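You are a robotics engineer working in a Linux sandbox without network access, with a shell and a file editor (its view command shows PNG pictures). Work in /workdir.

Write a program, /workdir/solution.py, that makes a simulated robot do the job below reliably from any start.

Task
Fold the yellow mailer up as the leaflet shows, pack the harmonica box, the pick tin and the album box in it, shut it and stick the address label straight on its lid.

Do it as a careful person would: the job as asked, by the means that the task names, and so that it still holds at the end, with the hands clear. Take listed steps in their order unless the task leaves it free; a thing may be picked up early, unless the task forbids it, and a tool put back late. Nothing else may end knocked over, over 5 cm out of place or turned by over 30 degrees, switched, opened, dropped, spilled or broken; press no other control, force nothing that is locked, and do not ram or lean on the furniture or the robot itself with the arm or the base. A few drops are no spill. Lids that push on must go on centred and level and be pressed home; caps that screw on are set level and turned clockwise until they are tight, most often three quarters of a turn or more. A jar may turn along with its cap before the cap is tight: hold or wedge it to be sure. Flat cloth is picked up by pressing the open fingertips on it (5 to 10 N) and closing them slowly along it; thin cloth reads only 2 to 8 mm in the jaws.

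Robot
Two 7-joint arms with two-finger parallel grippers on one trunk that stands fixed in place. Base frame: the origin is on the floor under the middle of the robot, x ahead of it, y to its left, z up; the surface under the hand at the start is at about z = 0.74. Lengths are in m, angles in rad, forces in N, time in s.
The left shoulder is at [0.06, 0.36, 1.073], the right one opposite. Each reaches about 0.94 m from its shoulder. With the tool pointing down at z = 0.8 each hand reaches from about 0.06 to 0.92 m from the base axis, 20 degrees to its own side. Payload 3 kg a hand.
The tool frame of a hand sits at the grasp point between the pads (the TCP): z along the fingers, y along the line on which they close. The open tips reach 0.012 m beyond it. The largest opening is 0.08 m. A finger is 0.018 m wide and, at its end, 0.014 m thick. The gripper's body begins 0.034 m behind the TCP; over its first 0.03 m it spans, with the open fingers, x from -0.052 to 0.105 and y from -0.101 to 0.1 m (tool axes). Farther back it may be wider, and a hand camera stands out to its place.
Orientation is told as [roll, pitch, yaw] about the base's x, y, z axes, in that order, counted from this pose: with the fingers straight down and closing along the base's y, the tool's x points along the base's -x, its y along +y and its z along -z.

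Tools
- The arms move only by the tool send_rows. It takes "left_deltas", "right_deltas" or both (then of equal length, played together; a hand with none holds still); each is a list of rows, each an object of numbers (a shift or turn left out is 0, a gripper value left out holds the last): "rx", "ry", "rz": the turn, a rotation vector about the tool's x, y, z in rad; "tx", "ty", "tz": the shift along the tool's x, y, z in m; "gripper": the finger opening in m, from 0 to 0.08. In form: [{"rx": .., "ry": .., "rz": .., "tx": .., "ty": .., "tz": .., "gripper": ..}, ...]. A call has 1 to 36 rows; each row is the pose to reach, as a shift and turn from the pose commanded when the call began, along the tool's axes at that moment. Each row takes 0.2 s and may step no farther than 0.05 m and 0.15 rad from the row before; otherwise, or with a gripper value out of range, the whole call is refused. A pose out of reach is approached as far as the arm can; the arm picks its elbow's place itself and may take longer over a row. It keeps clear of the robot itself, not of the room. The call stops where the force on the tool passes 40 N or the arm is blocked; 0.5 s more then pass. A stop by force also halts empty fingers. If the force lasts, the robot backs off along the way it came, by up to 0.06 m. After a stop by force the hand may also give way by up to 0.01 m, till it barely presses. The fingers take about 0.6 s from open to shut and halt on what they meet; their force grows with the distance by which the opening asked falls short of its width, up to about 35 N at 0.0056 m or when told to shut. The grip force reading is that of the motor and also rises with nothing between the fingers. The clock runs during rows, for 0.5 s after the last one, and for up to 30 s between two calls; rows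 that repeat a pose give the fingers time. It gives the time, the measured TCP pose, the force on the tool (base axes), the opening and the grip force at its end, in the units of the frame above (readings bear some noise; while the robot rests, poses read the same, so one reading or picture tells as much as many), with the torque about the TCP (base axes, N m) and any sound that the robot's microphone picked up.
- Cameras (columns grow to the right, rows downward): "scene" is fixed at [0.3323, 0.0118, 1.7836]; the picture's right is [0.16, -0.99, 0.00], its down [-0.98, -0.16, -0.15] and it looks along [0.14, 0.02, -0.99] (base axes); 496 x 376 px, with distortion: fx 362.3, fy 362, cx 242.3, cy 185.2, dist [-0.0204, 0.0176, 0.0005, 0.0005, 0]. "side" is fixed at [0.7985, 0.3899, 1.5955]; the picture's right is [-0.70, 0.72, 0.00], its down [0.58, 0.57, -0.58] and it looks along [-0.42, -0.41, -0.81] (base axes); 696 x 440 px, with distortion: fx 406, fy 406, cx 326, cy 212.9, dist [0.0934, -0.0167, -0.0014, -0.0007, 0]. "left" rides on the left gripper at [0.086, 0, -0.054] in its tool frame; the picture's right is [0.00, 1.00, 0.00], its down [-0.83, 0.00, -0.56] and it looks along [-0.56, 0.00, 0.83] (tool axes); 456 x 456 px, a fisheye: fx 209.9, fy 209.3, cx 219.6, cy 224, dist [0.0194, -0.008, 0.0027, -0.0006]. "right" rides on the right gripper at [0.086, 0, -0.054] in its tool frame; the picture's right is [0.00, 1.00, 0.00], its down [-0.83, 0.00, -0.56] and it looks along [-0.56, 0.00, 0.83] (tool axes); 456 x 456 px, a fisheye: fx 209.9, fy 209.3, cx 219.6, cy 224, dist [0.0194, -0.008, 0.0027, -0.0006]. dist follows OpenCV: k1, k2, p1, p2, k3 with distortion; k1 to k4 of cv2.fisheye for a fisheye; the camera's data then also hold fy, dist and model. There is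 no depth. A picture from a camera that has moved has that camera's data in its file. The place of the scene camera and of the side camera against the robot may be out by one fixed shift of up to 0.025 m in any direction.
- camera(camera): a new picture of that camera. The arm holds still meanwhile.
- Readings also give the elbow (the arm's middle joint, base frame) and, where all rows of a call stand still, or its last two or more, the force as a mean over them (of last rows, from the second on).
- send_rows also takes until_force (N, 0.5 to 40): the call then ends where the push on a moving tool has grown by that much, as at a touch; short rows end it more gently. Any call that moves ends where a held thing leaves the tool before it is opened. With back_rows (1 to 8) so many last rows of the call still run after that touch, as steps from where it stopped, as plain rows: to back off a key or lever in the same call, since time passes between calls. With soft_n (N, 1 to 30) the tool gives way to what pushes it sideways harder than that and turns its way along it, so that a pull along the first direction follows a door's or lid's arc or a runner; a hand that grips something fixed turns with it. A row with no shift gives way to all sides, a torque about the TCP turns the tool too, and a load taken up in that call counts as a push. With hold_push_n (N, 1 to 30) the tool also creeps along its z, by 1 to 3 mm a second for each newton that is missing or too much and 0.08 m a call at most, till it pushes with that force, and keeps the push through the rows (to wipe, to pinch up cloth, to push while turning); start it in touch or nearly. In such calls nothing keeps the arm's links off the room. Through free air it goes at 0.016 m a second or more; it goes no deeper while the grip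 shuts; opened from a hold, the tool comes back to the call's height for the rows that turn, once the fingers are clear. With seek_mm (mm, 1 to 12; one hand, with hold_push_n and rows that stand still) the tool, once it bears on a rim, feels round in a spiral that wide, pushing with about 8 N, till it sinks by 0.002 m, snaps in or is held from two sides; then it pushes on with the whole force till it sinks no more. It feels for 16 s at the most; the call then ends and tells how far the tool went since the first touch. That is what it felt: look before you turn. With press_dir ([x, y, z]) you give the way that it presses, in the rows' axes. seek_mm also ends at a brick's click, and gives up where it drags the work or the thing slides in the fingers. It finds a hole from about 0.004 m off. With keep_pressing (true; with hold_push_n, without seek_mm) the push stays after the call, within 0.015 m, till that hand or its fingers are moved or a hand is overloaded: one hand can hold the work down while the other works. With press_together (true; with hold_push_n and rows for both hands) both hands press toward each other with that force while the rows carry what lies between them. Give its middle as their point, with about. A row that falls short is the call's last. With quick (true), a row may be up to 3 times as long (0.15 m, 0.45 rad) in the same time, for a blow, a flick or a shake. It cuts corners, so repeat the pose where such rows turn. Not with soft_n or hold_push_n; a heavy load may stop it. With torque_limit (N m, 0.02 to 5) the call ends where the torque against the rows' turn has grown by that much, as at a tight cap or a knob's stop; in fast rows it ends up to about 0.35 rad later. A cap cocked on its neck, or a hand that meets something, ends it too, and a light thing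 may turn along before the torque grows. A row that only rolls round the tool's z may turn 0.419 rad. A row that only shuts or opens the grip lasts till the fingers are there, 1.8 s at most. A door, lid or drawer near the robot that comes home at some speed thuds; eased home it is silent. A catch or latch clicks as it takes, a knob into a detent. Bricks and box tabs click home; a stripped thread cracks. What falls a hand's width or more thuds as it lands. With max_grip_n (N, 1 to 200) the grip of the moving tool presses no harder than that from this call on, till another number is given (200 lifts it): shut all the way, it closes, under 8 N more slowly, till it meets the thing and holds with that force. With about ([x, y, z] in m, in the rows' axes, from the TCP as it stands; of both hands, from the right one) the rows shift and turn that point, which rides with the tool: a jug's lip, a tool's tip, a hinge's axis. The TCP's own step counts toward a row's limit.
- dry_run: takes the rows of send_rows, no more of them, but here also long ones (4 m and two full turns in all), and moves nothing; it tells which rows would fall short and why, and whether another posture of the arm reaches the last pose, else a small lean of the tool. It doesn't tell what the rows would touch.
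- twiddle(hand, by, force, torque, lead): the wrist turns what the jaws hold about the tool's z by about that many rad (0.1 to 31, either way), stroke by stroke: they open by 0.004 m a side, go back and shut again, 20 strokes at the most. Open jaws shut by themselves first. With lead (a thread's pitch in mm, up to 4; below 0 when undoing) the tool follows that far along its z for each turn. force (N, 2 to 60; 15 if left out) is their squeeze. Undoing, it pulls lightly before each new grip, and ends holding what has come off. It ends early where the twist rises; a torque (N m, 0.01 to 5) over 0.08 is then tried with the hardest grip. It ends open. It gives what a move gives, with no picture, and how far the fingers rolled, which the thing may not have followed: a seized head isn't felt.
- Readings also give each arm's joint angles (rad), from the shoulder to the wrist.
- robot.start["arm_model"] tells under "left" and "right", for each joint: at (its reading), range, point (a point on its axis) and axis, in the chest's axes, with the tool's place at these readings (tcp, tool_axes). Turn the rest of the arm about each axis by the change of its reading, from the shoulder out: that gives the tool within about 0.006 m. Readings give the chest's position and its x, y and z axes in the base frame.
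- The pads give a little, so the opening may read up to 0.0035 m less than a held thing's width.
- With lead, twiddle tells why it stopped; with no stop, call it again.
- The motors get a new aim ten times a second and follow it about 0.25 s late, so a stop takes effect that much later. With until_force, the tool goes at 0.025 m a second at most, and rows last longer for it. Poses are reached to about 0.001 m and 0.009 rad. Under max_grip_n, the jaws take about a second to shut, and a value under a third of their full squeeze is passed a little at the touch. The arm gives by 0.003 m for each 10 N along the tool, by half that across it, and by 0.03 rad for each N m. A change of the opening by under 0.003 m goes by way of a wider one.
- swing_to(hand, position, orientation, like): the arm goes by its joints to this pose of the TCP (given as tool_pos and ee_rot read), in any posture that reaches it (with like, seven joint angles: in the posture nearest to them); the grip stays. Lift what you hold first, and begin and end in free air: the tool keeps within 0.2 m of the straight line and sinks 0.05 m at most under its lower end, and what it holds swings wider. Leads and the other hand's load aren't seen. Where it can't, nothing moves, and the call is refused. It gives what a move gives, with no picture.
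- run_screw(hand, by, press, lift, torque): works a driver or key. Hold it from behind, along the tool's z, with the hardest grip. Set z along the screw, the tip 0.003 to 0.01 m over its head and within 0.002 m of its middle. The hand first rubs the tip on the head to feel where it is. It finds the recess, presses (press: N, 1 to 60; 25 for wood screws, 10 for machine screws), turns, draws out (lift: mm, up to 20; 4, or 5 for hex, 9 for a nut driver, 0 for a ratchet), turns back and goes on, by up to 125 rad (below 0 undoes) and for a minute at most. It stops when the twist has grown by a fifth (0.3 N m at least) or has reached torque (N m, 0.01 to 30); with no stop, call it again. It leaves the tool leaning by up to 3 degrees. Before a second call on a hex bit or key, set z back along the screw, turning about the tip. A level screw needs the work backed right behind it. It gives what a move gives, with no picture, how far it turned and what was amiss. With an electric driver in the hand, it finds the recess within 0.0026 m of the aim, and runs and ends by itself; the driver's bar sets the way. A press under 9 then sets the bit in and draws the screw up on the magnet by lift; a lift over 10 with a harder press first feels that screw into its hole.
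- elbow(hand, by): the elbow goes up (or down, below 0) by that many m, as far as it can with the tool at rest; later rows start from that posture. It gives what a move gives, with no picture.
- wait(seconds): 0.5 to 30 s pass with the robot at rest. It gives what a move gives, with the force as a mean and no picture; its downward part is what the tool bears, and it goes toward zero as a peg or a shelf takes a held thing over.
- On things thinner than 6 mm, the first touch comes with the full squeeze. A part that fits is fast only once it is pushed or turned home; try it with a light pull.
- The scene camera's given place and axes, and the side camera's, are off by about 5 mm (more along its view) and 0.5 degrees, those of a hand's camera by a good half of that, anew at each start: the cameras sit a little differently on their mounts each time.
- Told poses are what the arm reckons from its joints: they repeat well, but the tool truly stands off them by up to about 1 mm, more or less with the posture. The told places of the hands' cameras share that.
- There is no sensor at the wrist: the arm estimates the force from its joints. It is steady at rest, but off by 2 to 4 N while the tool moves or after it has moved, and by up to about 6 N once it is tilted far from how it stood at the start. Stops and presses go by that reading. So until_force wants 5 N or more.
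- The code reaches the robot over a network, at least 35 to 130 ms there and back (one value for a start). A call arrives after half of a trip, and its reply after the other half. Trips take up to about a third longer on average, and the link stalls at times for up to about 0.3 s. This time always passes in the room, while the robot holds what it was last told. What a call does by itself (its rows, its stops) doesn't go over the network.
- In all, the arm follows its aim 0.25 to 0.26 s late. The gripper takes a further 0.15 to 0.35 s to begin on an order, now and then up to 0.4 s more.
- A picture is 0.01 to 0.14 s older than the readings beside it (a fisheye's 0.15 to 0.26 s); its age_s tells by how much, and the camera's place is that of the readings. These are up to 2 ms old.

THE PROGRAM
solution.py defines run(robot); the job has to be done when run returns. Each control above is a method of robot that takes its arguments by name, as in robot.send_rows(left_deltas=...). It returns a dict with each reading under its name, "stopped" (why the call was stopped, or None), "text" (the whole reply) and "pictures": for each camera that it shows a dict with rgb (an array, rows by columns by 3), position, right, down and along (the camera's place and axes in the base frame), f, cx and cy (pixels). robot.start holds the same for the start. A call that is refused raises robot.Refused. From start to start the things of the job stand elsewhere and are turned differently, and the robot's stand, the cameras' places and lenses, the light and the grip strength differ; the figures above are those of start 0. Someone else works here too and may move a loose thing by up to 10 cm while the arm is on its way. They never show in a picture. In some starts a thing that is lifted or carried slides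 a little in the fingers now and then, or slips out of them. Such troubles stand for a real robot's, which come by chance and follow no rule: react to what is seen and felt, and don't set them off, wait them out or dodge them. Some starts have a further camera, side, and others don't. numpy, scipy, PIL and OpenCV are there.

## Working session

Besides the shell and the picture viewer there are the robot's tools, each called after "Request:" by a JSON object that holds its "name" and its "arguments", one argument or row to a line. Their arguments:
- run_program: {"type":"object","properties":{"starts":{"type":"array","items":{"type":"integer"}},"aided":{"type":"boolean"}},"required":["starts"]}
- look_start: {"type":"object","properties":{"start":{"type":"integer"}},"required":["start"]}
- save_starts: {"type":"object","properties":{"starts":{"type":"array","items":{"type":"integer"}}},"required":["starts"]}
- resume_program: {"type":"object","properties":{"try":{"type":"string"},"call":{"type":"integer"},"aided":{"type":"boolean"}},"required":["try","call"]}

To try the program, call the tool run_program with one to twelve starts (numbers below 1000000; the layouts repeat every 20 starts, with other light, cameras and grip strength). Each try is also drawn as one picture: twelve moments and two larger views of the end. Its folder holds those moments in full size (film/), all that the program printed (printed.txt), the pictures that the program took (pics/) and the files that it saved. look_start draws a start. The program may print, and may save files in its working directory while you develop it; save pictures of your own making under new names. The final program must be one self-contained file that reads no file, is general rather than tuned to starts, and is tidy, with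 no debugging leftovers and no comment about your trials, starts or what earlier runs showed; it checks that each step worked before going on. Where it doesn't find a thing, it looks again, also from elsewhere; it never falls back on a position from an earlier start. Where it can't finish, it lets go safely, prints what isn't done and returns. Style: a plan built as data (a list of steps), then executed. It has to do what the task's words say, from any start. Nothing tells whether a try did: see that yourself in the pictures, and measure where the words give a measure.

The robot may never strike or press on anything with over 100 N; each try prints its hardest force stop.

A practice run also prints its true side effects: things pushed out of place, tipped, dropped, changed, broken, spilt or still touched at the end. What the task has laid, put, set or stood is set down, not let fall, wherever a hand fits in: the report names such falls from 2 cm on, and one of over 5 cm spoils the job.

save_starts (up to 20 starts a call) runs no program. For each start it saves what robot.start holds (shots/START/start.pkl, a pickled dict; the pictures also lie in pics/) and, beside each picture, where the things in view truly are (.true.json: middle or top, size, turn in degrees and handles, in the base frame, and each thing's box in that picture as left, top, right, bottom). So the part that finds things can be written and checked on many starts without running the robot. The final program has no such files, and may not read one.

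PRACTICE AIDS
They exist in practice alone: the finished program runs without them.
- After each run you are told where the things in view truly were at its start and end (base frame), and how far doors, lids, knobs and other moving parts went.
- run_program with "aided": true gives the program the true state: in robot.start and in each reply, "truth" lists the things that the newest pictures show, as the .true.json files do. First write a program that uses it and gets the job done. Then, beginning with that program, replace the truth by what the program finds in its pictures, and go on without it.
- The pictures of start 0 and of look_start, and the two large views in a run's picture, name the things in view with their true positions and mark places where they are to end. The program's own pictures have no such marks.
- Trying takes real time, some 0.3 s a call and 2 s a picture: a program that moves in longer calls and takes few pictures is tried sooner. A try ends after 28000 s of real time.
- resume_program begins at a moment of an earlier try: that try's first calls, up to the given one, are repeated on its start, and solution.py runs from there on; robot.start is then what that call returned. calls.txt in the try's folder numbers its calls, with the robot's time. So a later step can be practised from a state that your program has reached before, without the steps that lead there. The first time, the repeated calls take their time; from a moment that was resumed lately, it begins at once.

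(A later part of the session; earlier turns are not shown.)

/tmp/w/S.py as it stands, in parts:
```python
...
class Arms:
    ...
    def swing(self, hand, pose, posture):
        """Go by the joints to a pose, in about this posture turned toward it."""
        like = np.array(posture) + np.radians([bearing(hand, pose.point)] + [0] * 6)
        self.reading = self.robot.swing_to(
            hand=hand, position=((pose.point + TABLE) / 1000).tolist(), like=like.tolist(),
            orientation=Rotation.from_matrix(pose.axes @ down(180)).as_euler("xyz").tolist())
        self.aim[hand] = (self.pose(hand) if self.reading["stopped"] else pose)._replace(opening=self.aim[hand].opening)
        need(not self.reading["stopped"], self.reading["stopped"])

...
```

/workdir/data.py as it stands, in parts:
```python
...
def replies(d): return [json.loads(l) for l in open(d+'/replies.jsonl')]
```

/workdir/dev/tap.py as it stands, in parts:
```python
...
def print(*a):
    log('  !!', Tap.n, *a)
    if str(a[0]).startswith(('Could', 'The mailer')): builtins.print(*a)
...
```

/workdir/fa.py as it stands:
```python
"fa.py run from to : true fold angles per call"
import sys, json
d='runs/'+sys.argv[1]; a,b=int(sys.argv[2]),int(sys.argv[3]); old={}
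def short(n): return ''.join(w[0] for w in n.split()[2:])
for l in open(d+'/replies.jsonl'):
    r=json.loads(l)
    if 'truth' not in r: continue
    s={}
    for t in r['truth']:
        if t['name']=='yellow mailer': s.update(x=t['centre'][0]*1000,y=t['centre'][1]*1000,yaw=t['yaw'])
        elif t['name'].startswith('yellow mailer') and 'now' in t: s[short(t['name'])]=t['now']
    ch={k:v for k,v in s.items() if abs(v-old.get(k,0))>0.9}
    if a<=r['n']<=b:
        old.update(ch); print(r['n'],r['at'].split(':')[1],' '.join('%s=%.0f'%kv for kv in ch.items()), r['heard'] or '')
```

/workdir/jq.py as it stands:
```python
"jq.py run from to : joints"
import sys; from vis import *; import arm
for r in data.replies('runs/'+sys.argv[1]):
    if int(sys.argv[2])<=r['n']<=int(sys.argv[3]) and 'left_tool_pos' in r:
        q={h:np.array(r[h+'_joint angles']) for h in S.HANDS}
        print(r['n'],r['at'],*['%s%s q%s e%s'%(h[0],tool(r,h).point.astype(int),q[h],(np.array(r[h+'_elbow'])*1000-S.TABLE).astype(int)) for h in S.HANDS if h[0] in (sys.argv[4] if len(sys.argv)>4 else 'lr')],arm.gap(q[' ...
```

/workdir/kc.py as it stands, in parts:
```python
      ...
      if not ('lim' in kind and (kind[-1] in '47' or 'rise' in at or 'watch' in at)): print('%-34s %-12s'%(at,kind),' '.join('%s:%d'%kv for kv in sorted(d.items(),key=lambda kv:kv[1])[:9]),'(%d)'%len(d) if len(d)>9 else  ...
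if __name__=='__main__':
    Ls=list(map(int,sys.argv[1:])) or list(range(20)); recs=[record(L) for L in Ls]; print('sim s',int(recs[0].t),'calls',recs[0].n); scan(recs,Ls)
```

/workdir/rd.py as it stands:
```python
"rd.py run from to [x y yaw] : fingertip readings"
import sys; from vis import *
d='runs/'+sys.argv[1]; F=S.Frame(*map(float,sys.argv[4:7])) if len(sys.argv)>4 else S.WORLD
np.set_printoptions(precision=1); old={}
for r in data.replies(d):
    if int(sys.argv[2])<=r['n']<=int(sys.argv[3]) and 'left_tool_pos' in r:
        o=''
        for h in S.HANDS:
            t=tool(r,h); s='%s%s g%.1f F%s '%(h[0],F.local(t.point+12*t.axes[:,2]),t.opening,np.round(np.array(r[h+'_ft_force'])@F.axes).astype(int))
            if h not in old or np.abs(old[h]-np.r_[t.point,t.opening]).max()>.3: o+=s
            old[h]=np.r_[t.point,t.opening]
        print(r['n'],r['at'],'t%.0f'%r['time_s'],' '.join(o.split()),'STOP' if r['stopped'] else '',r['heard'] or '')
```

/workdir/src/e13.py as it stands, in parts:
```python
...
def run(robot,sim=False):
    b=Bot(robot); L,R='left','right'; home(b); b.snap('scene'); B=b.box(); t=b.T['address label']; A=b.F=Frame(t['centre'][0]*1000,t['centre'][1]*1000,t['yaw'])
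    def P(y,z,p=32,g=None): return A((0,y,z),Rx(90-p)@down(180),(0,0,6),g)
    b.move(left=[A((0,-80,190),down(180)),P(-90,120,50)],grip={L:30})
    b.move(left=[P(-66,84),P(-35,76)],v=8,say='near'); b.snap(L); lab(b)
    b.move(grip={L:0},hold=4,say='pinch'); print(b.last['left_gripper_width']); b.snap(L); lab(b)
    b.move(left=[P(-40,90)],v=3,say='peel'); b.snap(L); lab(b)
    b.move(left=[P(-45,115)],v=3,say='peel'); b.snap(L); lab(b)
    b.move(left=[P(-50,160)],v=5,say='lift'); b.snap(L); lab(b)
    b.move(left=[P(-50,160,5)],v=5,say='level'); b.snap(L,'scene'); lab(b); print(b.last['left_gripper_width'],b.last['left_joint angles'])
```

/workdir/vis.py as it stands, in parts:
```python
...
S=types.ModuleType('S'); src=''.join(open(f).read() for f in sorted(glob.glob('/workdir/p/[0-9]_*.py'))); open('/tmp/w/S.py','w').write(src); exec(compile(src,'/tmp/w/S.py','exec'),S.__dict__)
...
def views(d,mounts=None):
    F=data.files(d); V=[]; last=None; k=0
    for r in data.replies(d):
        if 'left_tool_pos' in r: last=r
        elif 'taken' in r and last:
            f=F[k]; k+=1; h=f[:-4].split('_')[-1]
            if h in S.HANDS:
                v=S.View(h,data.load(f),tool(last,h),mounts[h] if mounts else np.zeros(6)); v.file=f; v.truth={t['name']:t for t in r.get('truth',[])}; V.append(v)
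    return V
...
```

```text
truly, parts that move: yellow mailer right inner wall turns from 90 (shut) to 0 (open) degrees: 0 at the start, 0 to 104.7 on the way, 90.3 at the end; yellow mailer right wall top turns from 90 (shut) to 0 (open) degrees: 0 at the start, -0.6 to 90.1 on the way, 89.1 at the end; yellow mailer right back ear turns from 90 (shut) to 0 (open) degrees: 0 at the start, -8.8 to 145.2 on the way, 89.5 at the end; yellow mailer right outer wall turns from 90 (shut) to 0 (open) degrees: -0 at the start, -0.9 to 90.4 on the way, 89.6 at the end; yellow mailer right lid wing turns from 90 (shut) to 0 (open) degrees: 0 at the start, 0 to 166.6 on the way, 97.3 at the end; yellow mailer left lid wing turns from 90 (shut) to 0 (open) degrees: 0 at the start, 0 to 165.8 on the way, 96.6 at the end; yellow mailer tuck flap turns from 90 (shut) to 0 (open) degrees: -0 at the start, -1.2 to 112.6 on the way, 85.3 at the end; yellow mailer right front ear turns from 90 (shut) to 0 (open) degrees: -0 at the start, -56.1 to 159.7 on the way, 89.5 at the end
The mailer is folded, packed, shut and labelled.

start 309: the program ran to its end; ended at 1523 s after 609 calls; force stops 1, the hardest at 42 N; side effects: none; picture: runs/035_start309/film.png
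truly, at the start (base frame, m): yellow mailer middle [0.471, 0.091, 0.742], turned -97.0 degrees; harmonica box middle [0.318, -0.183, 0.75], turned 88.0 degrees; yellow mailer inside top [0.475, 0.09, 0.743], turned -97.0 degrees; pick tin middle [0.459, -0.188, 0.748], turned -125.0 degrees; album box middle [0.38, -0.203, 0.748], turned -91.0 degrees; address label middle [0.638, 0.313, 0.815], turned -70.0 degrees; label feeder middle [0.674, 0.327, 0.777], turned -70.0 degrees; yellow mailer left lid wing middle [0.665, 0.17, 0.742], turned to -0.0 degrees (shut 90.0, open 0.0); yellow mailer left back ear middle [0.575, 0.188, 0.742], turned to -0.0 degrees (shut 90.0, open 0.0); yellow mailer right inner wall middle [0.446, -0.109, 0.742], turned to -0.0 degrees (shut 90.0, open 0.0); yellow mailer right wall top middle [0.451, -0.071, 0.742], turned to -0.0 degrees (shut 90.0, open 0.0); yellow mailer lid middle [0.652, 0.068, 0.742], turned to -0.0 degrees (shut 90.0, open 0.0); leaflet middle [0.892, 0.136, 0.873], turned -90.0 degrees; yellow mailer back wall middle [0.563, 0.079, 0.742], turned to -0.0 degrees (shut 90.0, open 0.0); yellow mailer left outer wall middle [0.487, 0.214, 0.742], turned to 0.0 degrees (shut 90.0, open 0.0); yellow mailer left wall top middle [0.492, 0.252, 0.742], turned to -0.0 degrees (shut 90.0, open 0.0)
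truly, at the end (base frame, m): yellow mailer middle [0.468, -0.035, 0.741], turned -179.0 degrees; harmonica box middle [0.468, -0.039, 0.769], turned 0.0 degrees; yellow mailer inside top [0.468, -0.039, 0.743], turned -179.0 degrees; pick tin middle [0.443, -0.035, 0.751], turned -89.0 degrees; album box middle [0.493, -0.034, 0.751], turned -90.0 degrees; address label middle [0.447, -0.033, 0.812], turned -179.0 degrees; yellow mailer right wall top middle [0.383, -0.037, 0.813], turned to 88.7 degrees (shut 90.0, open 0.0); yellow mailer lid middle [0.468, -0.038, 0.81], turned to 93.4 degrees (shut 90.0, open 0.0); yellow mailer front wall middle [0.467, 0.021, 0.777], turned to 90.3 degrees (shut 90.0, open 0.0); yellow mailer tuck flap middle [0.467, 0.017, 0.776], turned to 86.1 degrees (shut 90.0, open 0.0); yellow mailer right front ear middle [0.383, -0.006, 0.775], turned to 89.5 degrees (shut 90.0, open 0.0); yellow mailer left wall top middle [0.553, -0.034, 0.813], turned to 86.3 degrees (shut 90.0, open 0.0); yellow mailer right lid wing middle [0.395, -0.041, 0.784], turned to 97.5 degrees (shut 90.0, open 0.0); yellow mailer right inner wall middle [0.387, -0.037, 0.778], turned to 90.7 degrees (shut 90.0, open 0.0); yellow mailer right outer wall middle [0.38, -0.037, 0.777], turned to 89.6 degrees (shut 90.0, open 0.0); yellow mailer back wall middle [0.469, -0.092, 0.777], turned to 89.0 degrees (shut 90.0, open 0.0)
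truly, parts that move: yellow mailer left lid wing turns from 90 (shut) to 0 (open) degrees: -0 at the start, -0 to 165.1 on the way, 96.4 at the end; yellow mailer left back ear turns from 90 (shut) to 0 (open) degrees: -0 at the start, -7.8 to 145.7 on the way, 89.5 at the end; yellow mailer right inner wall turns from 90 (shut) to 0 (open) degrees: -0 at the start, -0 to 111.9 on the way, 90.7 at the end; yellow mailer right wall top turns from 90 (shut) to 0 (open) degrees: -0 at the start, -0.7 to 89.9 on the way, 88.7 at the end; yellow mailer lid turns from 90 (shut) to 0 (open) degrees: -0 at the start, -88.1 to 93.9 on the way, 93.4 at the end; yellow mailer back wall turns from 90 (shut) to 0 (open) degrees: -0 at the start, -0 to 140 on the way, 89 at the end; yellow mailer left outer wall turns from 90 (shut) to 0 (open) degrees: 0 at the start, 0 to 90.4 on the way, 89.6 at the end; yellow mailer left wall top turns from 90 (shut) to 0 (open) degrees: -0 at the start, -0 to 88.5 on the way, 86.3 at the end
The mailer is folded, packed, shut and labelled.

start 310: the program ran to its end; ended at 1201 s after 500 calls; force stops 0; side effects: none; picture: runs/035_start310/film.png
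truly, at the start (base frame, m): yellow mailer middle [0.495, -0.134, 0.742], turned 50.0 degrees; harmonica box middle [0.56, -0.349, 0.75], turned 170.0 degrees; yellow mailer inside top [0.492, -0.131, 0.743], turned 50.0 degrees; pick tin middle [0.741, -0.255, 0.748], turned 37.0 degrees; album box middle [0.708, -0.463, 0.748], turned -13.0 degrees; address label middle [0.674, 0.129, 0.815], turned -82.0 degrees; yellow mailer left inner wall middle [0.367, -0.288, 0.742], turned to -0.0 degrees (shut 90.0, open 0.0); yellow mailer left front ear middle [0.495, -0.276, 0.742], turned to 0.0 degrees (shut 90.0, open 0.0); yellow mailer left wall top middle [0.391, -0.259, 0.742], turned to -0.0 degrees (shut 90.0, open 0.0); yellow mailer right inner wall middle [0.624, 0.021, 0.742], turned to -0.0 degrees (shut 90.0, open 0.0); label feeder middle [0.712, 0.134, 0.777], turned -82.0 degrees; yellow mailer right wall top middle [0.6, -0.009, 0.742], turned to -0.0 degrees (shut 90.0, open 0.0); yellow mailer left outer wall middle [0.416, -0.229, 0.742], turned to 0.0 degrees (shut 90.0, open 0.0); yellow mailer right outer wall middle [0.575, -0.038, 0.742], turned to -0.0 degrees (shut 90.0, open 0.0); yellow mailer right front ear middle [0.636, -0.107, 0.742], turned to -0.0 degrees (shut 90.0, open 0.0); yellow mailer right back ear middle [0.496, 0.009, 0.742], turned to -0.0 degrees (shut 90.0, open 0.0)
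truly, at the end (base frame, m): yellow mailer middle [0.445, -0.058, 0.741], turned -179.0 degrees; harmonica box middle [0.443, -0.061, 0.769], turned -179.0 degrees; yellow mailer inside top [0.445, -0.062, 0.743], turned -179.0 degrees; pick tin middle [0.419, -0.058, 0.751], turned -90.0 degrees; album box middle [0.47, -0.058, 0.751], turned -89.0 degrees; address label middle [0.423, -0.058, 0.812], turned -179.0 degrees; yellow mailer right wall top middle [0.36, -0.059, 0.813], turned to 89.3 degrees (shut 90.0, open 0.0); yellow mailer lid middle [0.445, -0.061, 0.81], turned to 93.4 degrees (shut 90.0, open 0.0); yellow mailer front wall middle [0.444, -0.002, 0.777], turned to 90.3 degrees (shut 90.0, open 0.0); yellow mailer tuck flap middle [0.444, -0.006, 0.776], turned to 86.1 degrees (shut 90.0, open 0.0); yellow mailer left wall top middle [0.53, -0.057, 0.813], turned to 87.1 degrees (shut 90.0, open 0.0); yellow mailer right lid wing middle [0.371, -0.064, 0.784], turned to 97.1 degrees (shut 90.0, open 0.0); yellow mailer right outer wall middle [0.356, -0.06, 0.777], turned to 89.6 degrees (shut 90.0, open 0.0); yellow mailer back wall middle [0.446, -0.115, 0.777], turned to 89.0 degrees (shut 90.0, open 0.0); yellow mailer left front ear middle [0.53, -0.026, 0.776], turned to 89.5 degrees (shut 90.0, open 0.0); yellow mailer left lid wing middle [0.519, -0.062, 0.784], turned to 97.5 degrees (shut 90.0, open 0.0)
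truly, parts that move: yellow mailer left inner wall turns from 90 (shut) to 0 (open) degrees: -0 at the start, -0 to 121.2 on the way, 92.3 at the end; yellow mailer left front ear turns from 90 (shut) to 0 (open) degrees: 0 at the start, -50.2 to 158.7 on the way, 89.5 at the end; yellow mailer left wall top turns from 90 (shut) to 0 (open) degrees: -0 at the start, -0 to 88.7 on the way, 87.1 at the end; yellow mailer right inner wall turns from 90 (shut) to 0 (open) degrees: -0 at the start, -0 to 110 on the way, 90.1 at the end; yellow mailer right wall top turns from 90 (shut) to 0 (open) degrees: -0 at the start, -0.8 to 90.4 on the way, 89.3 at the end; yellow mailer left outer wall turns from 90 (shut) to 0 (open) degrees: 0 at the start, 0 to 90.4 on the way, 89.6 at the end; yellow mailer right outer wall turns from 90 (shut) to 0 (open) degrees: -0 at the start, -0.2 to 90.4 on the way, 89.6 at the end; yellow mailer right front ear turns from 90 (shut) to 0 (open) degrees: -0 at the start, -50.2 to 158.5 on the way, 89.5 at the end
The mailer is folded, packed, shut and labelled.

start 315: the program ran to its end; ended at 1226 s after 508 calls; force stops 0; side effects: none; picture: runs/035_start315/film.png
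truly, at the start (base frame, m): yellow mailer middle [0.398, -0.008, 0.741], turned -107.0 degrees; harmonica box middle [0.515, -0.247, 0.75], turned 14.0 degrees; yellow mailer inside top [0.401, -0.009, 0.743], turned -107.0 degrees; pick tin middle [0.359, -0.203, 0.751], turned 179.0 degrees; album box middle [0.643, -0.247, 0.748], turned -13.0 degrees; address label middle [0.693, 0.288, 0.815], turned -81.0 degrees; label feeder middle [0.732, 0.293, 0.777], turned -81.0 degrees; yellow mailer right inner wall middle [0.338, -0.2, 0.741], turned to 0.0 degrees (shut 90.0, open 0.0); yellow mailer right back ear middle [0.451, -0.14, 0.741], turned to 0.0 degrees (shut 90.0, open 0.0); yellow mailer left lid wing middle [0.602, 0.037, 0.741], turned to 0.0 degrees (shut 90.0, open 0.0); yellow mailer right wall top middle [0.349, -0.163, 0.741], turned to 0.0 degrees (shut 90.0, open 0.0); yellow mailer right lid wing middle [0.541, -0.161, 0.741], turned to 0.0 degrees (shut 90.0, open 0.0); yellow mailer left back ear middle [0.517, 0.07, 0.741], turned to 0.0 degrees (shut 90.0, open 0.0); yellow mailer right outer wall middle [0.361, -0.126, 0.741], turned to -0.0 degrees (shut 90.0, open 0.0); yellow mailer left inner wall middle [0.457, 0.184, 0.741], turned to 0.0 degrees (shut 90.0, open 0.0); yellow mailer left wall top middle [0.446, 0.148, 0.741], turned to 0.0 degrees (shut 90.0, open 0.0)
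truly, at the end (base frame, m): yellow mailer middle [0.468, -0.034, 0.741], turned -179.0 degrees; harmonica box middle [0.468, -0.036, 0.769], turned 0.0 degrees; yellow mailer inside top [0.468, -0.038, 0.743], turned -179.0 degrees; pick tin middle [0.443, -0.035, 0.751], turned -89.0 degrees; album box middle [0.493, -0.034, 0.751], turned 91.0 degrees; address label middle [0.444, -0.03, 0.812], turned -180.0 degrees; yellow mailer right wall top middle [0.383, -0.035, 0.813], turned to 88.9 degrees (shut 90.0, open 0.0); yellow mailer lid middle [0.468, -0.036, 0.81], turned to 92.5 degrees (shut 90.0, open 0.0); yellow mailer front wall middle [0.467, 0.022, 0.777], turned to 90.4 degrees (shut 90.0, open 0.0); yellow mailer tuck flap middle [0.467, 0.019, 0.776], turned to 87.1 degrees (shut 90.0, open 0.0); yellow mailer right front ear middle [0.382, -0.004, 0.775], turned to 89.5 degrees (shut 90.0, open 0.0); yellow mailer right lid wing middle [0.394, -0.038, 0.784], turned to 97.4 degrees (shut 90.0, open 0.0); yellow mailer left wall top middle [0.553, -0.033, 0.813], turned to 87.5 degrees (shut 90.0, open 0.0); yellow mailer right inner wall middle [0.387, -0.035, 0.778], turned to 90.5 degrees (shut 90.0, open 0.0); yellow mailer right outer wall middle [0.379, -0.035, 0.777], turned to 89.6 degrees (shut 90.0, open 0.0); yellow mailer back wall middle [0.468, -0.09, 0.777], turned to 89.9 degrees (shut 90.0, open 0.0)
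truly, parts that move: yellow mailer right inner wall turns from 90 (shut) to 0 (open) degrees: 0 at the start, 0 to 103.7 on the way, 90.5 at the end; yellow mailer right back ear turns from 90 (shut) to 0 (open) degrees: 0 at the start, -6.8 to 144.1 on the way, 89.5 at the end; yellow mailer left lid wing turns from 90 (shut) to 0 (open) degrees: 0 at the start, 0 to 167 on the way, 97.4 at the end; yellow mailer right wall top turns from 90 (shut) to 0 (open) degrees: 0 at the start, -0.6 to 90.5 on the way, 88.9 at the end; yellow mailer right lid wing turns from 90 (shut) to 0 (open) degrees: 0 at the start, 0 to 166.9 on the way, 97.4 at the end; yellow mailer left back ear turns from 90 (shut) to 0 (open) degrees: 0 at the start, -6.8 to 147 on the way, 89.5 at the end; yellow mailer right outer wall turns from 90 (shut) to 0 (open) degrees: -0 at the start, -0.9 to 90.4 on the way, 89.6 at the end; yellow mailer left inner wall turns from 90 (shut) to 0 (open) degrees: 0 at the start, 0 to 120.8 on the way, 91.9 at the end
The mailer is folded, packed, shut and labelled.

start 316: the program ran to its end; ended at 1060 s after 481 calls; force stops 1, the hardest at 40 N; side effects: none; picture: runs/035_start316/film.png
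truly, at the start (base frame, m): yellow mailer middle [0.414, 0.011, 0.741], turned -85.0 degrees; harmonica box middle [0.434, -0.235, 0.752], turned 177.0 degrees; yellow mailer inside top [0.418, 0.012, 0.743], turned -85.0 degrees; pick tin middle [0.651, -0.257, 0.748], turned -10.0 degrees; album box middle [0.572, -0.18, 0.748], turned -75.0 degrees; address label middle [0.672, 0.337, 0.815], turned -64.0 degrees; yellow mailer left back ear middle [0.495, 0.128, 0.741], turned to 0.0 degrees (shut 90.0, open 0.0); yellow mailer left lid wing middle [0.587, 0.129, 0.741], turned to 0.0 degrees (shut 90.0, open 0.0); yellow mailer back wall middle [0.506, 0.019, 0.741], turned to -0.0 degrees (shut 90.0, open 0.0); yellow mailer lid middle [0.596, 0.026, 0.741], turned to -0.0 degrees (shut 90.0, open 0.0); yellow mailer left outer wall middle [0.404, 0.135, 0.741], turned to -0.0 degrees (shut 90.0, open 0.0); yellow mailer left wall top middle [0.401, 0.174, 0.741], turned to 0.0 degrees (shut 90.0, open 0.0); yellow mailer left inner wall middle [0.398, 0.212, 0.741], turned to 0.0 degrees (shut 90.0, open 0.0); yellow mailer right lid wing middle [0.604, -0.077, 0.741], turned to 0.0 degrees (shut 90.0, open 0.0); yellow mailer tuck flap middle [0.682, 0.033, 0.741], turned to -0.0 degrees (shut 90.0, open 0.0); yellow mailer right inner wall middle [0.431, -0.189, 0.741], turned to -0.0 degrees (shut 90.0, open 0.0)
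truly, at the end (base frame, m): yellow mailer middle [0.49, -0.054, 0.741], turned -89.0 degrees; harmonica box middle [0.482, 0.27, 0.75], turned -30.0 degrees; yellow mailer inside top [0.494, -0.054, 0.743], turned -89.0 degrees; pick tin middle [0.49, -0.08, 0.751], turned 2.0 degrees; album box middle [0.484, 0.109, 0.748], turned 2.0 degrees; address label middle [0.672, 0.337, 0.815], turned -64.0 degrees; yellow mailer left lid wing middle [0.574, 0.022, 0.867], turned to 96.3 degrees (shut 90.0, open 0.0); yellow mailer right lid wing middle [0.578, -0.126, 0.867], turned to 96.4 degrees (shut 90.0, open 0.0); yellow mailer left wall top middle [0.488, 0.031, 0.813], turned to 87.2 degrees (shut 90.0, open 0.0); yellow mailer right wall top middle [0.492, -0.14, 0.813], turned to 88.6 degrees (shut 90.0, open 0.0); yellow mailer tuck flap middle [0.635, -0.051, 0.913], turned to 51.9 degrees (shut 90.0, open 0.0); yellow mailer left outer wall middle [0.487, 0.034, 0.777], turned to 89.6 degrees (shut 90.0, open 0.0); yellow mailer right outer wall middle [0.492, -0.143, 0.777], turned to 89.6 degrees (shut 90.0, open 0.0); yellow mailer left inner wall middle [0.488, 0.027, 0.778], turned to 92.2 degrees (shut 90.0, open 0.0); yellow mailer right inner wall middle [0.491, -0.136, 0.778], turned to 90.8 degrees (shut 90.0, open 0.0); yellow mailer right front ear middle [0.461, -0.14, 0.775], turned to 89.5 degrees (shut 90.0, open 0.0)
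truly, parts that move: yellow mailer left back ear turns from 90 (shut) to 0 (open) degrees: 0 at the start, -8 to 146 on the way, 89.5 at the end; yellow mailer left lid wing turns from 90 (shut) to 0 (open) degrees: 0 at the start, 0 to 165 on the way, 96.3 at the end; yellow mailer back wall turns from 90 (shut) to 0 (open) degrees: -0 at the start, -0 to 140.1 on the way, 87 at the end; yellow mailer lid turns from 90 (shut) to 0 (open) degrees: -0 at the start, -88.6 to 4.9 on the way, -48.6 at the end; yellow mailer left outer wall turns from 90 (shut) to 0 (open) degrees: -0 at the start, -0 to 90.4 on the way, 89.6 at the end; yellow mailer left wall top turns from 90 (shut) to 0 (open) degrees: 0 at the start, 0 to 88.9 on the way, 87.2 at the end; yellow mailer left inner wall turns from 90 (shut) to 0 (open) degrees: 0 at the start, 0 to 122.2 on the way, 92.2 at the end; yellow mailer right lid wing turns from 90 (shut) to 0 (open) degrees: 0 at the start, 0 to 165.5 on the way, 96.4 at the end
Could not pack the album box: 6 tries to pack the album box failed

start 317: the program ran to its end; ended at 1259 s after 529 calls; force stops 1, the hardest at 40 N; side effects: none; picture: runs/035_start317/film.png
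truly, at the start (base frame, m): yellow mailer middle [0.448, 0.053, 0.741], turned -112.0 degrees; harmonica box middle [0.428, -0.271, 0.75], turned -15.0 degrees; yellow mailer inside top [0.452, 0.052, 0.743], turned -112.0 degrees; pick tin middle [0.285, -0.248, 0.748], turned 53.0 degrees; album box middle [0.563, -0.213, 0.748], turned 16.0 degrees; address label middle [0.601, 0.265, 0.815], turned -59.0 degrees; label feeder middle [0.634, 0.285, 0.777], turned -59.0 degrees; yellow mailer left back ear middle [0.574, 0.121, 0.741], turned to 0.0 degrees (shut 90.0, open 0.0); yellow mailer left inner wall middle [0.524, 0.24, 0.741], turned to 0.0 degrees (shut 90.0, open 0.0); yellow mailer left lid wing middle [0.656, 0.081, 0.741], turned to 0.0 degrees (shut 90.0, open 0.0); yellow mailer left wall top middle [0.51, 0.204, 0.741], turned to 0.0 degrees (shut 90.0, open 0.0); yellow mailer left outer wall middle [0.495, 0.168, 0.741], turned to -0.0 degrees (shut 90.0, open 0.0); yellow mailer back wall middle [0.534, 0.019, 0.741], turned to -0.0 degrees (shut 90.0, open 0.0); yellow mailer lid middle [0.618, -0.015, 0.741], turned to -0.0 degrees (shut 90.0, open 0.0); yellow mailer left front ear middle [0.406, 0.189, 0.741], turned to -0.0 degrees (shut 90.0, open 0.0); yellow mailer right lid wing middle [0.578, -0.111, 0.741], turned to 0.0 degrees (shut 90.0, open 0.0)
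truly, at the end (base frame, m): yellow mailer middle [0.452, -0.08, 0.741], turned -178.0 degrees; harmonica box middle [0.45, -0.084, 0.769], turned 3.0 degrees; yellow mailer inside top [0.452, -0.084, 0.743], turned -178.0 degrees; pick tin middle [0.425, -0.082, 0.751], turned 93.0 degrees; album box middle [0.475, -0.079, 0.751], turned 93.0 degrees; address label middle [0.433, -0.078, 0.812], turned -177.0 degrees; yellow mailer right wall top middle [0.367, -0.083, 0.813], turned to 89.8 degrees (shut 90.0, open 0.0); yellow mailer lid middle [0.452, -0.081, 0.81], turned to 92.2 degrees (shut 90.0, open 0.0); yellow mailer front wall middle [0.45, -0.023, 0.777], turned to 90.2 degrees (shut 90.0, open 0.0); yellow mailer tuck flap middle [0.45, -0.026, 0.776], turned to 87.4 degrees (shut 90.0, open 0.0); yellow mailer right front ear middle [0.366, -0.051, 0.776], turned to 89.5 degrees (shut 90.0, open 0.0); yellow mailer left wall top middle [0.537, -0.077, 0.813], turned to 87.0 degrees (shut 90.0, open 0.0); yellow mailer right lid wing middle [0.379, -0.085, 0.784], turned to 97.2 degrees (shut 90.0, open 0.0); yellow mailer right inner wall middle [0.371, -0.082, 0.778], turned to 89.7 degrees (shut 90.0, open 0.0); yellow mailer right outer wall middle [0.364, -0.083, 0.777], turned to 89.6 degrees (shut 90.0, open 0.0); yellow mailer back wall middle [0.454, -0.136, 0.777], turned to 90.2 degrees (shut 90.0, open 0.0)
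truly, parts that move: yellow mailer left back ear turns from 90 (shut) to 0 (open) degrees: 0 at the start, -8.1 to 147.6 on the way, 89.5 at the end; yellow mailer left inner wall turns from 90 (shut) to 0 (open) degrees: 0 at the start, 0 to 121.8 on the way, 92.4 at the end; yellow mailer left lid wing turns from 90 (shut) to 0 (open) degrees: 0 at the start, 0 to 168 on the way, 98 at the end; yellow mailer left wall top turns from 90 (shut) to 0 (open) degrees: 0 at the start, 0 to 88.5 on the way, 87 at the end; yellow mailer left outer wall turns from 90 (shut) to 0 (open) degrees: -0 at the start, -0 to 90.4 on the way, 89.6 at the end; yellow mailer back wall turns from 90 (shut) to 0 (open) degrees: -0 at the start, -0 to 140.1 on the way, 90.2 at the end; yellow mailer lid turns from 90 (shut) to 0 (open) degrees: -0 at the start, -88.5 to 92.3 on the way, 92.2 at the end; yellow mailer left front ear turns from 90 (shut) to 0 (open) degrees: -0 at the start, -57.6 to 160.1 on the way, 89.5 at the end
The mailer is folded, packed, shut and labelled.

start 318: the program ran to its end; ended at 1215 s after 512 calls; force stops 0; side effects: none; picture: runs/035_start318/film.png
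truly, at the start (base frame, m): yellow mailer middle [0.526, 0.064, 0.742], turned 17.0 degrees; harmonica box middle [0.321, -0.216, 0.75], turned 88.0 degrees; yellow mailer inside top [0.525, 0.068, 0.743], turned 17.0 degrees; pick tin middle [0.579, -0.152, 0.748], turned -101.0 degrees; album box middle [0.706, -0.223, 0.748], turned 113.0 degrees; address label middle [0.577, 0.395, 0.815], turned -90.0 degrees; yellow mailer lid middle [0.474, 0.239, 0.742], turned to -0.0 degrees (shut 90.0, open 0.0); yellow mailer back wall middle [0.5, 0.153, 0.742], turned to -0.0 degrees (shut 90.0, open 0.0); yellow mailer tuck flap middle [0.449, 0.322, 0.741], turned to 0.0 degrees (shut 90.0, open 0.0); yellow mailer left lid wing middle [0.375, 0.209, 0.742], turned to -0.0 degrees (shut 90.0, open 0.0); yellow mailer right lid wing middle [0.573, 0.268, 0.742], turned to -0.0 degrees (shut 90.0, open 0.0); yellow mailer left back ear middle [0.395, 0.12, 0.742], turned to -0.0 degrees (shut 90.0, open 0.0); yellow mailer right back ear middle [0.606, 0.183, 0.742], turned to -0.0 degrees (shut 90.0, open 0.0); yellow mailer front wall middle [0.552, -0.024, 0.742], turned to -0.0 degrees (shut 90.0, open 0.0); yellow mailer left front ear middle [0.446, -0.054, 0.742], turned to -0.0 degrees (shut 90.0, open 0.0); label feeder middle [0.616, 0.395, 0.777], turned -90.0 degrees
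truly, at the end (base frame, m): yellow mailer middle [0.472, -0.036, 0.741], turned 180.0 degrees; harmonica box middle [0.471, -0.04, 0.769], turned 0.0 degrees; yellow mailer inside top [0.472, -0.04, 0.743], turned 180.0 degrees; pick tin middle [0.446, -0.036, 0.751], turned -90.0 degrees; album box middle [0.499, -0.036, 0.751], turned -90.0 degrees; address label middle [0.451, -0.032, 0.812], turned -179.0 degrees; yellow mailer right wall top middle [0.387, -0.036, 0.813], turned to 89.1 degrees (shut 90.0, open 0.0); yellow mailer lid middle [0.472, -0.037, 0.81], turned to 92.5 degrees (shut 90.0, open 0.0); yellow mailer front wall middle [0.472, 0.021, 0.777], turned to 90.3 degrees (shut 90.0, open 0.0); yellow mailer tuck flap middle [0.472, 0.017, 0.776], turned to 87.0 degrees (shut 90.0, open 0.0); yellow mailer right front ear middle [0.387, -0.005, 0.775], turned to 89.5 degrees (shut 90.0, open 0.0); yellow mailer right lid wing middle [0.399, -0.039, 0.784], turned to 97.2 degrees (shut 90.0, open 0.0); yellow mailer left wall top middle [0.558, -0.036, 0.813], turned to 87.4 degrees (shut 90.0, open 0.0); yellow mailer right inner wall middle [0.391, -0.036, 0.778], turned to 90.3 degrees (shut 90.0, open 0.0); yellow mailer right outer wall middle [0.384, -0.036, 0.777], turned to 89.6 degrees (shut 90.0, open 0.0); yellow mailer back wall middle [0.472, -0.092, 0.777], turned to 89.9 degrees (shut 90.0, open 0.0)
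truly, parts that move: yellow mailer lid turns from 90 (shut) to 0 (open) degrees: -0 at the start, -87.6 to 93.1 on the way, 92.5 at the end; yellow mailer back wall turns from 90 (shut) to 0 (open) degrees: -0 at the start, -0 to 140.2 on the way, 89.9 at the end; yellow mailer tuck flap turns from 90 (shut) to 0 (open) degrees: 0 at the start, -1 to 113.8 on the way, 87 at the end; yellow mailer left lid wing turns from 90 (shut) to 0 (open) degrees: -0 at the start, -0 to 165 on the way, 96.3 at the end; yellow mailer right lid wing turns from 90 (shut) to 0 (open) degrees: -0 at the start, -0 to 166.4 on the way, 97.2 at the end; yellow mailer left back ear turns from 90 (shut) to 0 (open) degrees: -0 at the start, -8.3 to 146.9 on the way, 89.5 at the end; yellow mailer right back ear turns from 90 (shut) to 0 (open) degrees: -0 at the start, -8.3 to 147 on the way, 89.5 at the end; yellow mailer front wall turns from 90 (shut) to 0 (open) degrees: -0 at the start, -0 to 155.6 on the way, 90.3 at the end
The mailer is folded, packed, shut and labelled.
```

```bash
cd /workdir; cp -r p bak_035 2>/dev/null; for s in 300 316; do echo "--- $s"; cut -c1-130 runs/035_start$s/log.txt | tail -$((s==300?12:24)) | head -$((s==300?10:12)); done; echo --- 306; cut -c1-130 runs/035_start306/log.txt | sed -n '/left ears/,$p' | head -24; for s in 301 303 305 308 309 310 315 317 318; do grep "!!" runs/035_start$s/log.txt | grep -v "is folded" | cut -c1-110 | sed "s/^/$s/"; done; python3 ev.py '035*'
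```

```text
--- 300
== 430 raise the lid t=1003
  look 447 lid=-8 | sup 0.88 lfe+5 lbe-5 rfe+6 rbe-6
== 447 shut the lid t=1048
  look 464 y=-35 lid=93 flap=86 | sup 0.87 lfe+5 lbe-5 rfe+6 rbe-6
== 464 lay the label on the lid t=1096
  !! 478 lay the label on the lid: it found no way there; nothing moved
    480 rise:648 F 0 1   ['left hand out of reach, approached as far as the arm can: row 1 (row 1: joint 7 at its end (1 is at the
  !! 481 look: it found no way there; nothing moved
  !! 482 look: it found no way there; nothing moved
  !! 482 Could not lay the label on the lid: the mailer is lost from sight
--- 316
  look 401  | sup 0.87 lfe+6 lbe-4 rfe+5
== 401 pack the album box t=951
    409 pick_up:1335 F 1 1 stopped in row 3 (left hand): the force on the tool changed by as much as was asked; the commanded pose
  !! 409 pack the album box: stopped in row 3 (left hand): the force on the tool changed by as much as was asked; the commanded po
  look 417  | sup 0.89 lfe+6 rfe+5
== 417 pack the album box t=972
    425 pick_up:1335 F 2 2 stopped in row 3 (left hand): the force on the tool changed by as much as was asked; the commanded pose
  !! 425 pack the album box: stopped in row 3 (left hand): the force on the tool changed by as much as was asked; the commanded po
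  look 433  | sup 0.89 lfe+6 rfe+5
== 433 pack the album box t=995
    441 pick_up:1335 F 3 2 stopped in row 3 (left hand): the force on the tool changed by as much as was asked; the commanded pose
  !! 441 pack the album box: stopped in row 3 (left hand): the force on the tool changed by as much as was asked; the commanded po
--- 306
== 204 fold in the left ears t=460
  look 225 back=65 lfe=93 lbe=85 | sup 0.96 
== 225 fold in the right ears t=522
  look 246 rfe=93 rbe=83 | sup 0.95 
== 246 roll the left side wall t=588
  look 330 x=447 y=-139 lid=20 | sup 0.70 back+12 lid-20 li+6
== 330 bring the mailer to where its sides can  t=827
  look 347 x=496 y=-131 | sup 0.76 back+12 lid-20 li+7
== 347 roll the left side wall t=879
  !! 370 roll the left side wall: the side wall does not close
  look 380 x=488 y=-127 lid=16 lo=51 lt=32 li=68 | sup 0.81 front-5 back+11 lid-16
== 380 roll the left side wall t=974
  !! 398 roll the left side wall: the side wall does not close
  look 408 x=480 y=-124 | sup 0.80 front-5 back+11 lid-17
== 408 roll the left side wall t=1068
  !! 426 roll the left side wall: the side wall does not close
  look 436 x=474 y=-120 | sup 0.78 front-5 back+11 lid-17 li-7 lbe-8
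== 436 roll the left side wall t=1163
  !! 454 roll the left side wall: the side wall does not close
  look 464 x=467 y=-117 | sup 0.79 front-5 back+10 lid-17 li-5 lfe+6 lbe-14
== 464 bring the mailer to where its sides can  t=1259
  look 481 x=496 y=-131 back=68 | sup 0.79 front-7 back+11 lid-17 lfe+6 lbe-17
== 481 roll the left side wall t=1296
  !! 499 roll the left side wall: the side wall does not close
303  !! 99 raise the front wall: stopped in row 8 (right hand): the force on the tool passed its limit at 40 N (t
305  !! 344 pack the pick tin: row 1 steps farther than a row can; nothing moved
309  !! 344 roll the right side wall: stopped in row 4 (right hand): the force on the tool passed its limit at 42
317  !! 100 raise the front wall: stopped in row 3 (right hand): the force on the tool passed its limit at 40 N (
300 57 harm slid [ 0. -1.  3.] | 70 albu slid [ 0. -0.  3.] | 402 harm slid [0. 1. 4.]
305 40 harm slid [ 0. -0.  3.] | 343 pack:1395 pick lost [ 43.  20. -35.] | 385 albu slid [0. 0. 3.]
306 37 pick_up:1334 harm moved 87 | 103 pick slid [-0.  1.  6.]
309 68 pick slid [0. 0. 3.]
316 392 pack:1397 albu lost [ 18. -64. -35.]
```

```bash
cd /workdir; python3 fa.py 035_start306 246 285 | cut -c1-100; python3 rd.py 035_start306 248 256 495 -131 -90| cut -c1-130; python3 jq.py 035_start300 472 482 l;  python3 jq.py 035_start318 $(grep "lay the label" runs/035_start318/log.txt | awk '{print $2+12, $2+14}') l; python3 - <<'E'
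import json
for d,a,b in (('305',342,344),('316',391,393)):
  for l in open('/workdir/runs/035_start%s/replies.jsonl'%d):
    r=json.loads(l)
    if a<=r['n']<=b: print(d,r['n'],r['at'],r['stopped'],r['left_gripper_width'],r['right_gripper_width'],r['heard'])
E
grep -B3 -A3 "steps farther" runs/035_start305/log.txt | cut -c1-250
```

```text
246 819 x=498 y=-133 yaw=-90 lbe=85 rbe=83 lfe=93 rfe=93 
247 1129 bw=64 
248 1130 fw=91 
249 1131 y=-134 bw=83 
250 1132 bw=84 
251 1150 x=497 
252 1151 x=510 y=-221 yaw=-88 bw=74 
253 1153 x=509 
254 1155 x=457 y=-139 yaw=-90 tf=13 l=12 bw=62 
255 1156  
256 1158 x=456 y=-140 tf=11 l=8 
257 1159  
258 1189 x=455 
259 1194  
260 1174 tf=10 
261 1175 x=454 lbe=82 l=7 
262 1196  
263 1197 x=455 tf=6 low=1 bw=61 l=38 
264 1199  
265 1200 y=-139 lbe=86 
266 1181 lbe=87 
267 1181  
268 1181  
269 1181 lbe=88 low=2 tf=4 l=40 
270 1181 y=-138 
271 1181  
272 1181 lbe=90 
273 1202 x=453 y=-136 lbe=85 low=0 
274 1203 x=455 yaw=-91 low=2 l=42 
275 1204 x=453 y=-138 yaw=-90 lbe=84 low=1 l=40 
276 1174 x=452 lbe=85 
277 1175  
278 1199  
279 1200 y=-136 lbe=88 
280 1181 yaw=-91 lbe=90 l=38 
281 1181 low=2 l=38 
282 1181  
283 1181 lbe=90 
284 1181 low=3 
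285 1181 x=453 
248 take_flap:1130 t597 l[-176.5 -16.8 320.1] g0.0 F[1 2 0] r[ 51.7 157.7 198.4] g75.8 F[0 1 0]  
249 take_flap:1131 t599 r[ 51.7 80. 218.9] g13.6 F[-1 1 -2]  
250 take_flap:1132 t601 r[ 51.7 79.8 218.9] g2.7 F[-1 0 -2]  
251 raise_side:1150 t604 l[-259.7 -7.9 183.1] g0.0 F[2 1 1]  
252 raise_side:1151 t606 l[-254.1 -7.2 124.7] g0.0 F[0 1 1] r[132.4 88.3 267.6] g2.4 F[-2 1 -2]  
253 raise_side:1153 t607 l[-200.1 -8.1 114.7] g0.0 F[2 0 0] r[132.3 88.1 267.1] g2.4 F[-1 0 -3]  
254 raise_side:1155 t611 l[-161.7 -8.1 95.6] g0.0 F[1 1 0] r[ 52.1 91.7 225.7] g2.4 F[ 2 3 12]  
255 raise_side:1156 t614 l[-94.7 -7.9 110.8] g0.0 F[ 3 -1 0] r[ 52.2 91.4 225.7] g2.2 F[ 2 4 12]  
256 raise_side:1158 t615 r[ 51.8 108.7 220.5] g2.2 F[ 0 3 10]  
472 peel_label:1449 l[493 343 202] q[-2.02  0.43  1.86  2.7  -2.4   0.3  -2.67] e[ 83 494 629] (504, 2, 3) 
473 peel_label:1450 l[474 342  82] q[-1.43  0.63  1.2   2.71 -2.78  0.63 -2.49] e[165 556 571] (531, 2, 2) 
474 peel_label:1451 l[490 343 100] q[-1.45  0.58  1.25  2.68 -2.71  0.56 -2.5 ] e[162 544 582] (532, 2, 2) 
475 peel_label:1453 l[489 343  98] q[-1.44  0.59  1.24  2.68 -2.72  0.57 -2.5 ] e[162 546 581] (532, 2, 2) 
476 peel_label:1456 l[501 343 159] q[-1.68  0.42  1.54  2.65 -2.56  0.38 -2.52] e[126 500 619] (522, 2, 3) 
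477 peel_label:1457 l[501 343 272] q[-2.44  0.44  2.26  2.71 -1.95  0.16 -3.08] e[ 35 463 640] (487, 2, 3) 
479 let_go:1592 l[458 343 314] q[-2.52  0.82  2.34  2.9  -1.55  0.39 -3.57] e[-60 520 590] (485, 2, 3) 
480 rise:648 l[459 343 336] q[-2.31  1.07  2.22  2.89 -1.55  0.69 -3.64] e[-62 592 528] (491, 2, 3) 
474 peel_label:1456 l[554 396 159] q[ 1.45  0.62 -1.36  2.54  2.39  0.5  -0.35] e[164 172 579] (367, 3, 3) 
475 peel_label:1457 l[553 397 272] q[ 2.    0.41 -1.93  2.56  1.89  0.26 -0.03] e[ 87 236 633] (381, 3, 3) 
476 lay_label:1486 l[451  63 332] q[ 0.2  -0.18  0.43  2.25  0.09  1.06  0.58] e[ 68 323 656] (364, 5, 2) 
305 342 pick_up:1338 None 0.0 0.0433 None
305 343 pack:1395 stopped in row 5 (right hand): the held thing left the tool; the commanded pose is now the measured one 0.0 0.0 None
316 391 pack:1395 None 0.038 0.0 None
316 392 pack:1397 stopped in row 11 (left hand): the held thing left the tool; the commanded pose is now the measured one 0.0 0.0 thud
316 393 pack:1397 None 0.0 0.0 None
  look 332 back=87 lid=-48 flap=52 | sup 0.90 lfe+5 lbe-5 rfe+5 rbe-5
== 332 pack the pick tin t=808
    343 pack:1395 F 2 1 stopped in row 5 (right hand): the held thing left the tool; the commanded pose is now the measured one  
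  !! 344 pack the pick tin: row 1 steps farther than a row can; nothing moved
  look 352  | sup 0.90 lfe+5 lbe-5 rfe+5 rbe-5
== 352 pack the pick tin t=835
  look 374  | sup 0.90 lfe+5 lbe-5 rfe+5 rbe-5
```

```bash
cd /workdir; grep -h "left the tool" runs/03[1-5]*/log.txt | awk '{print $2}' | sort | uniq -c; cat > /tmp/w/t4.py <<'E'
import sys; sys.path.insert(0,'/workdir')
from vis import *; import arm,barm
def path(h,a,b):
    P=np.array([arm.fk(h,a+t*(b-a))[0] for t in np.linspace(0,1,21)]); L=np.linspace(P[0],P[-1],60)
    return 'dev %3.0f sink %3.0f'%(np.linalg.norm(P[:,None]-L,axis=2).min(1).max(),min(P[0,2],P[-1,2])-P[:,2].min())
if __name__=='__main__':
  W=[]
  for d in sorted(glob.glob('runs/03[35]*')):
    R=[r for r in data.replies(d) if 'left_tool_pos' in r]; o=''
    for a,b in zip(R,R[1:]):
        if b['at'].startswith('close') and b['n']==a['n']+1 and a['at'].startswith('close') and int(b['at'][6:])>int(a['at'][6:]): W.append(round(max(b[h+'_gripper_width'] for h in S.HANDS)*1000,1))
        if a['at'].startswith('peel') and (b['call']=='swing_to' or b['at'][:3]=='let'):
            qa,qb=np.array(a['left_joint angles']),np.array(b['left_joint angles'])
            if b['at'][:3]=='let': qb=np.array([.2,-.18,.43,2.25,.09,1.06,.58])
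            o+=' | '+path('left',qa,qb)
    if o: print(d[-3:],o,qa)
  print(sorted(W))
E
python3 /tmp/w/t4.py
```

```text
      1 close:1159
      5 close:1174
      1 pack:1395
      1 pack:1397
      1 roll_side:1124
      1 roll_side:1199
      3 roll_side:1200
204  | dev  90 sink  69 | dev 127 sink  89 [ 2.13  0.4  -1.85  2.52  1.86  0.29 -0.04]
211  | dev  88 sink  59 | dev 109 sink  69 [ 1.57  0.42 -1.47  2.33  1.78  0.39  0.  ]
212  | dev  84 sink  61 | dev 131 sink  95 [ 1.92  0.42 -1.83  2.51  1.81  0.4  -0.07]
213  | dev  82 sink  41 | dev  39 sink  12 [-1.32  0.34  1.37  2.31 -1.77  0.25 -3.16]
218  | dev  94 sink  76 | dev 142 sink 103 [ 2.    0.42 -1.93  2.57  1.89  0.26 -0.01]
300  | dev  92 sink  70 | dev 110 sink  84 [-2.44  0.44  2.26  2.71 -1.95  0.16 -3.08]
301  | dev 110 sink  96 | dev 110 sink  92 [-1.58  0.64  1.7   2.43 -1.81  0.79 -3.02]
303  | dev  90 sink  61 | dev 112 sink  73 [ 1.44  0.5  -1.33  2.23  1.77  0.38  0.1 ]
305  | dev  86 sink  68 | dev  80 sink  61 [-1.28  0.56  1.49  2.26 -1.72  0.81 -2.97]
308  | dev  83 sink  66 | dev  83 sink  65 [-1.6   0.48  1.65  2.39 -1.71  0.7  -2.96]
309  | dev 119 sink 105 | dev 124 sink 103 [-1.48  0.7   1.69  2.42 -1.81  0.9  -3.  ]
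310  | dev  59 sink  25 | dev  53 sink  33 [-0.79  0.5   1.29  2.15 -1.65  0.75 -2.99]
315  | dev  78 sink  41 | dev  43 sink  28 [-1.18  0.43  1.32  2.23 -1.71  0.47 -3.12]
317  | dev  67 sink  49 | dev  80 sink  62 [-1.45  0.43  1.82  2.44 -1.54  0.94 -2.77]
318  | dev  95 sink  76 | dev 138 sink  98 [ 2.    0.41 -1.93  2.56  1.89  0.26 -0.03]
[7.5, 7.8, 8.2, 8.3, 8.3, 8.5, 8.6, 8.6, 9.0, 9.0, 9.0, 9.0, 9.0, 9.1, 9.1, 9.1, 9.2, 9.2, 9.2, 9.2, 9.2, 9.2, 9.2, 9.3, 9.3, 9.4, 9.4, 9.4, 9.5, 9.5, 9.5, 9.5, 9.5, 9.5, 9.5, 9.5, 9.5, 9.5, 9.6, 9.6, 9.7, 9.9, 9.9, 9.9, 10.0, 10.4, 10.8, 11.0, 23.5, 24.0, 24.5, 24.5, 24.7, 25.3, 25.5, 25.7, 25.7, 26.9, 27.0, 27.2, 27.4, 27.4, 27.9, 27.9, 27.9, 27.9, 28.1, 28.2, 28.4, 28.6, 28.6, 28.6, 29.1]
```

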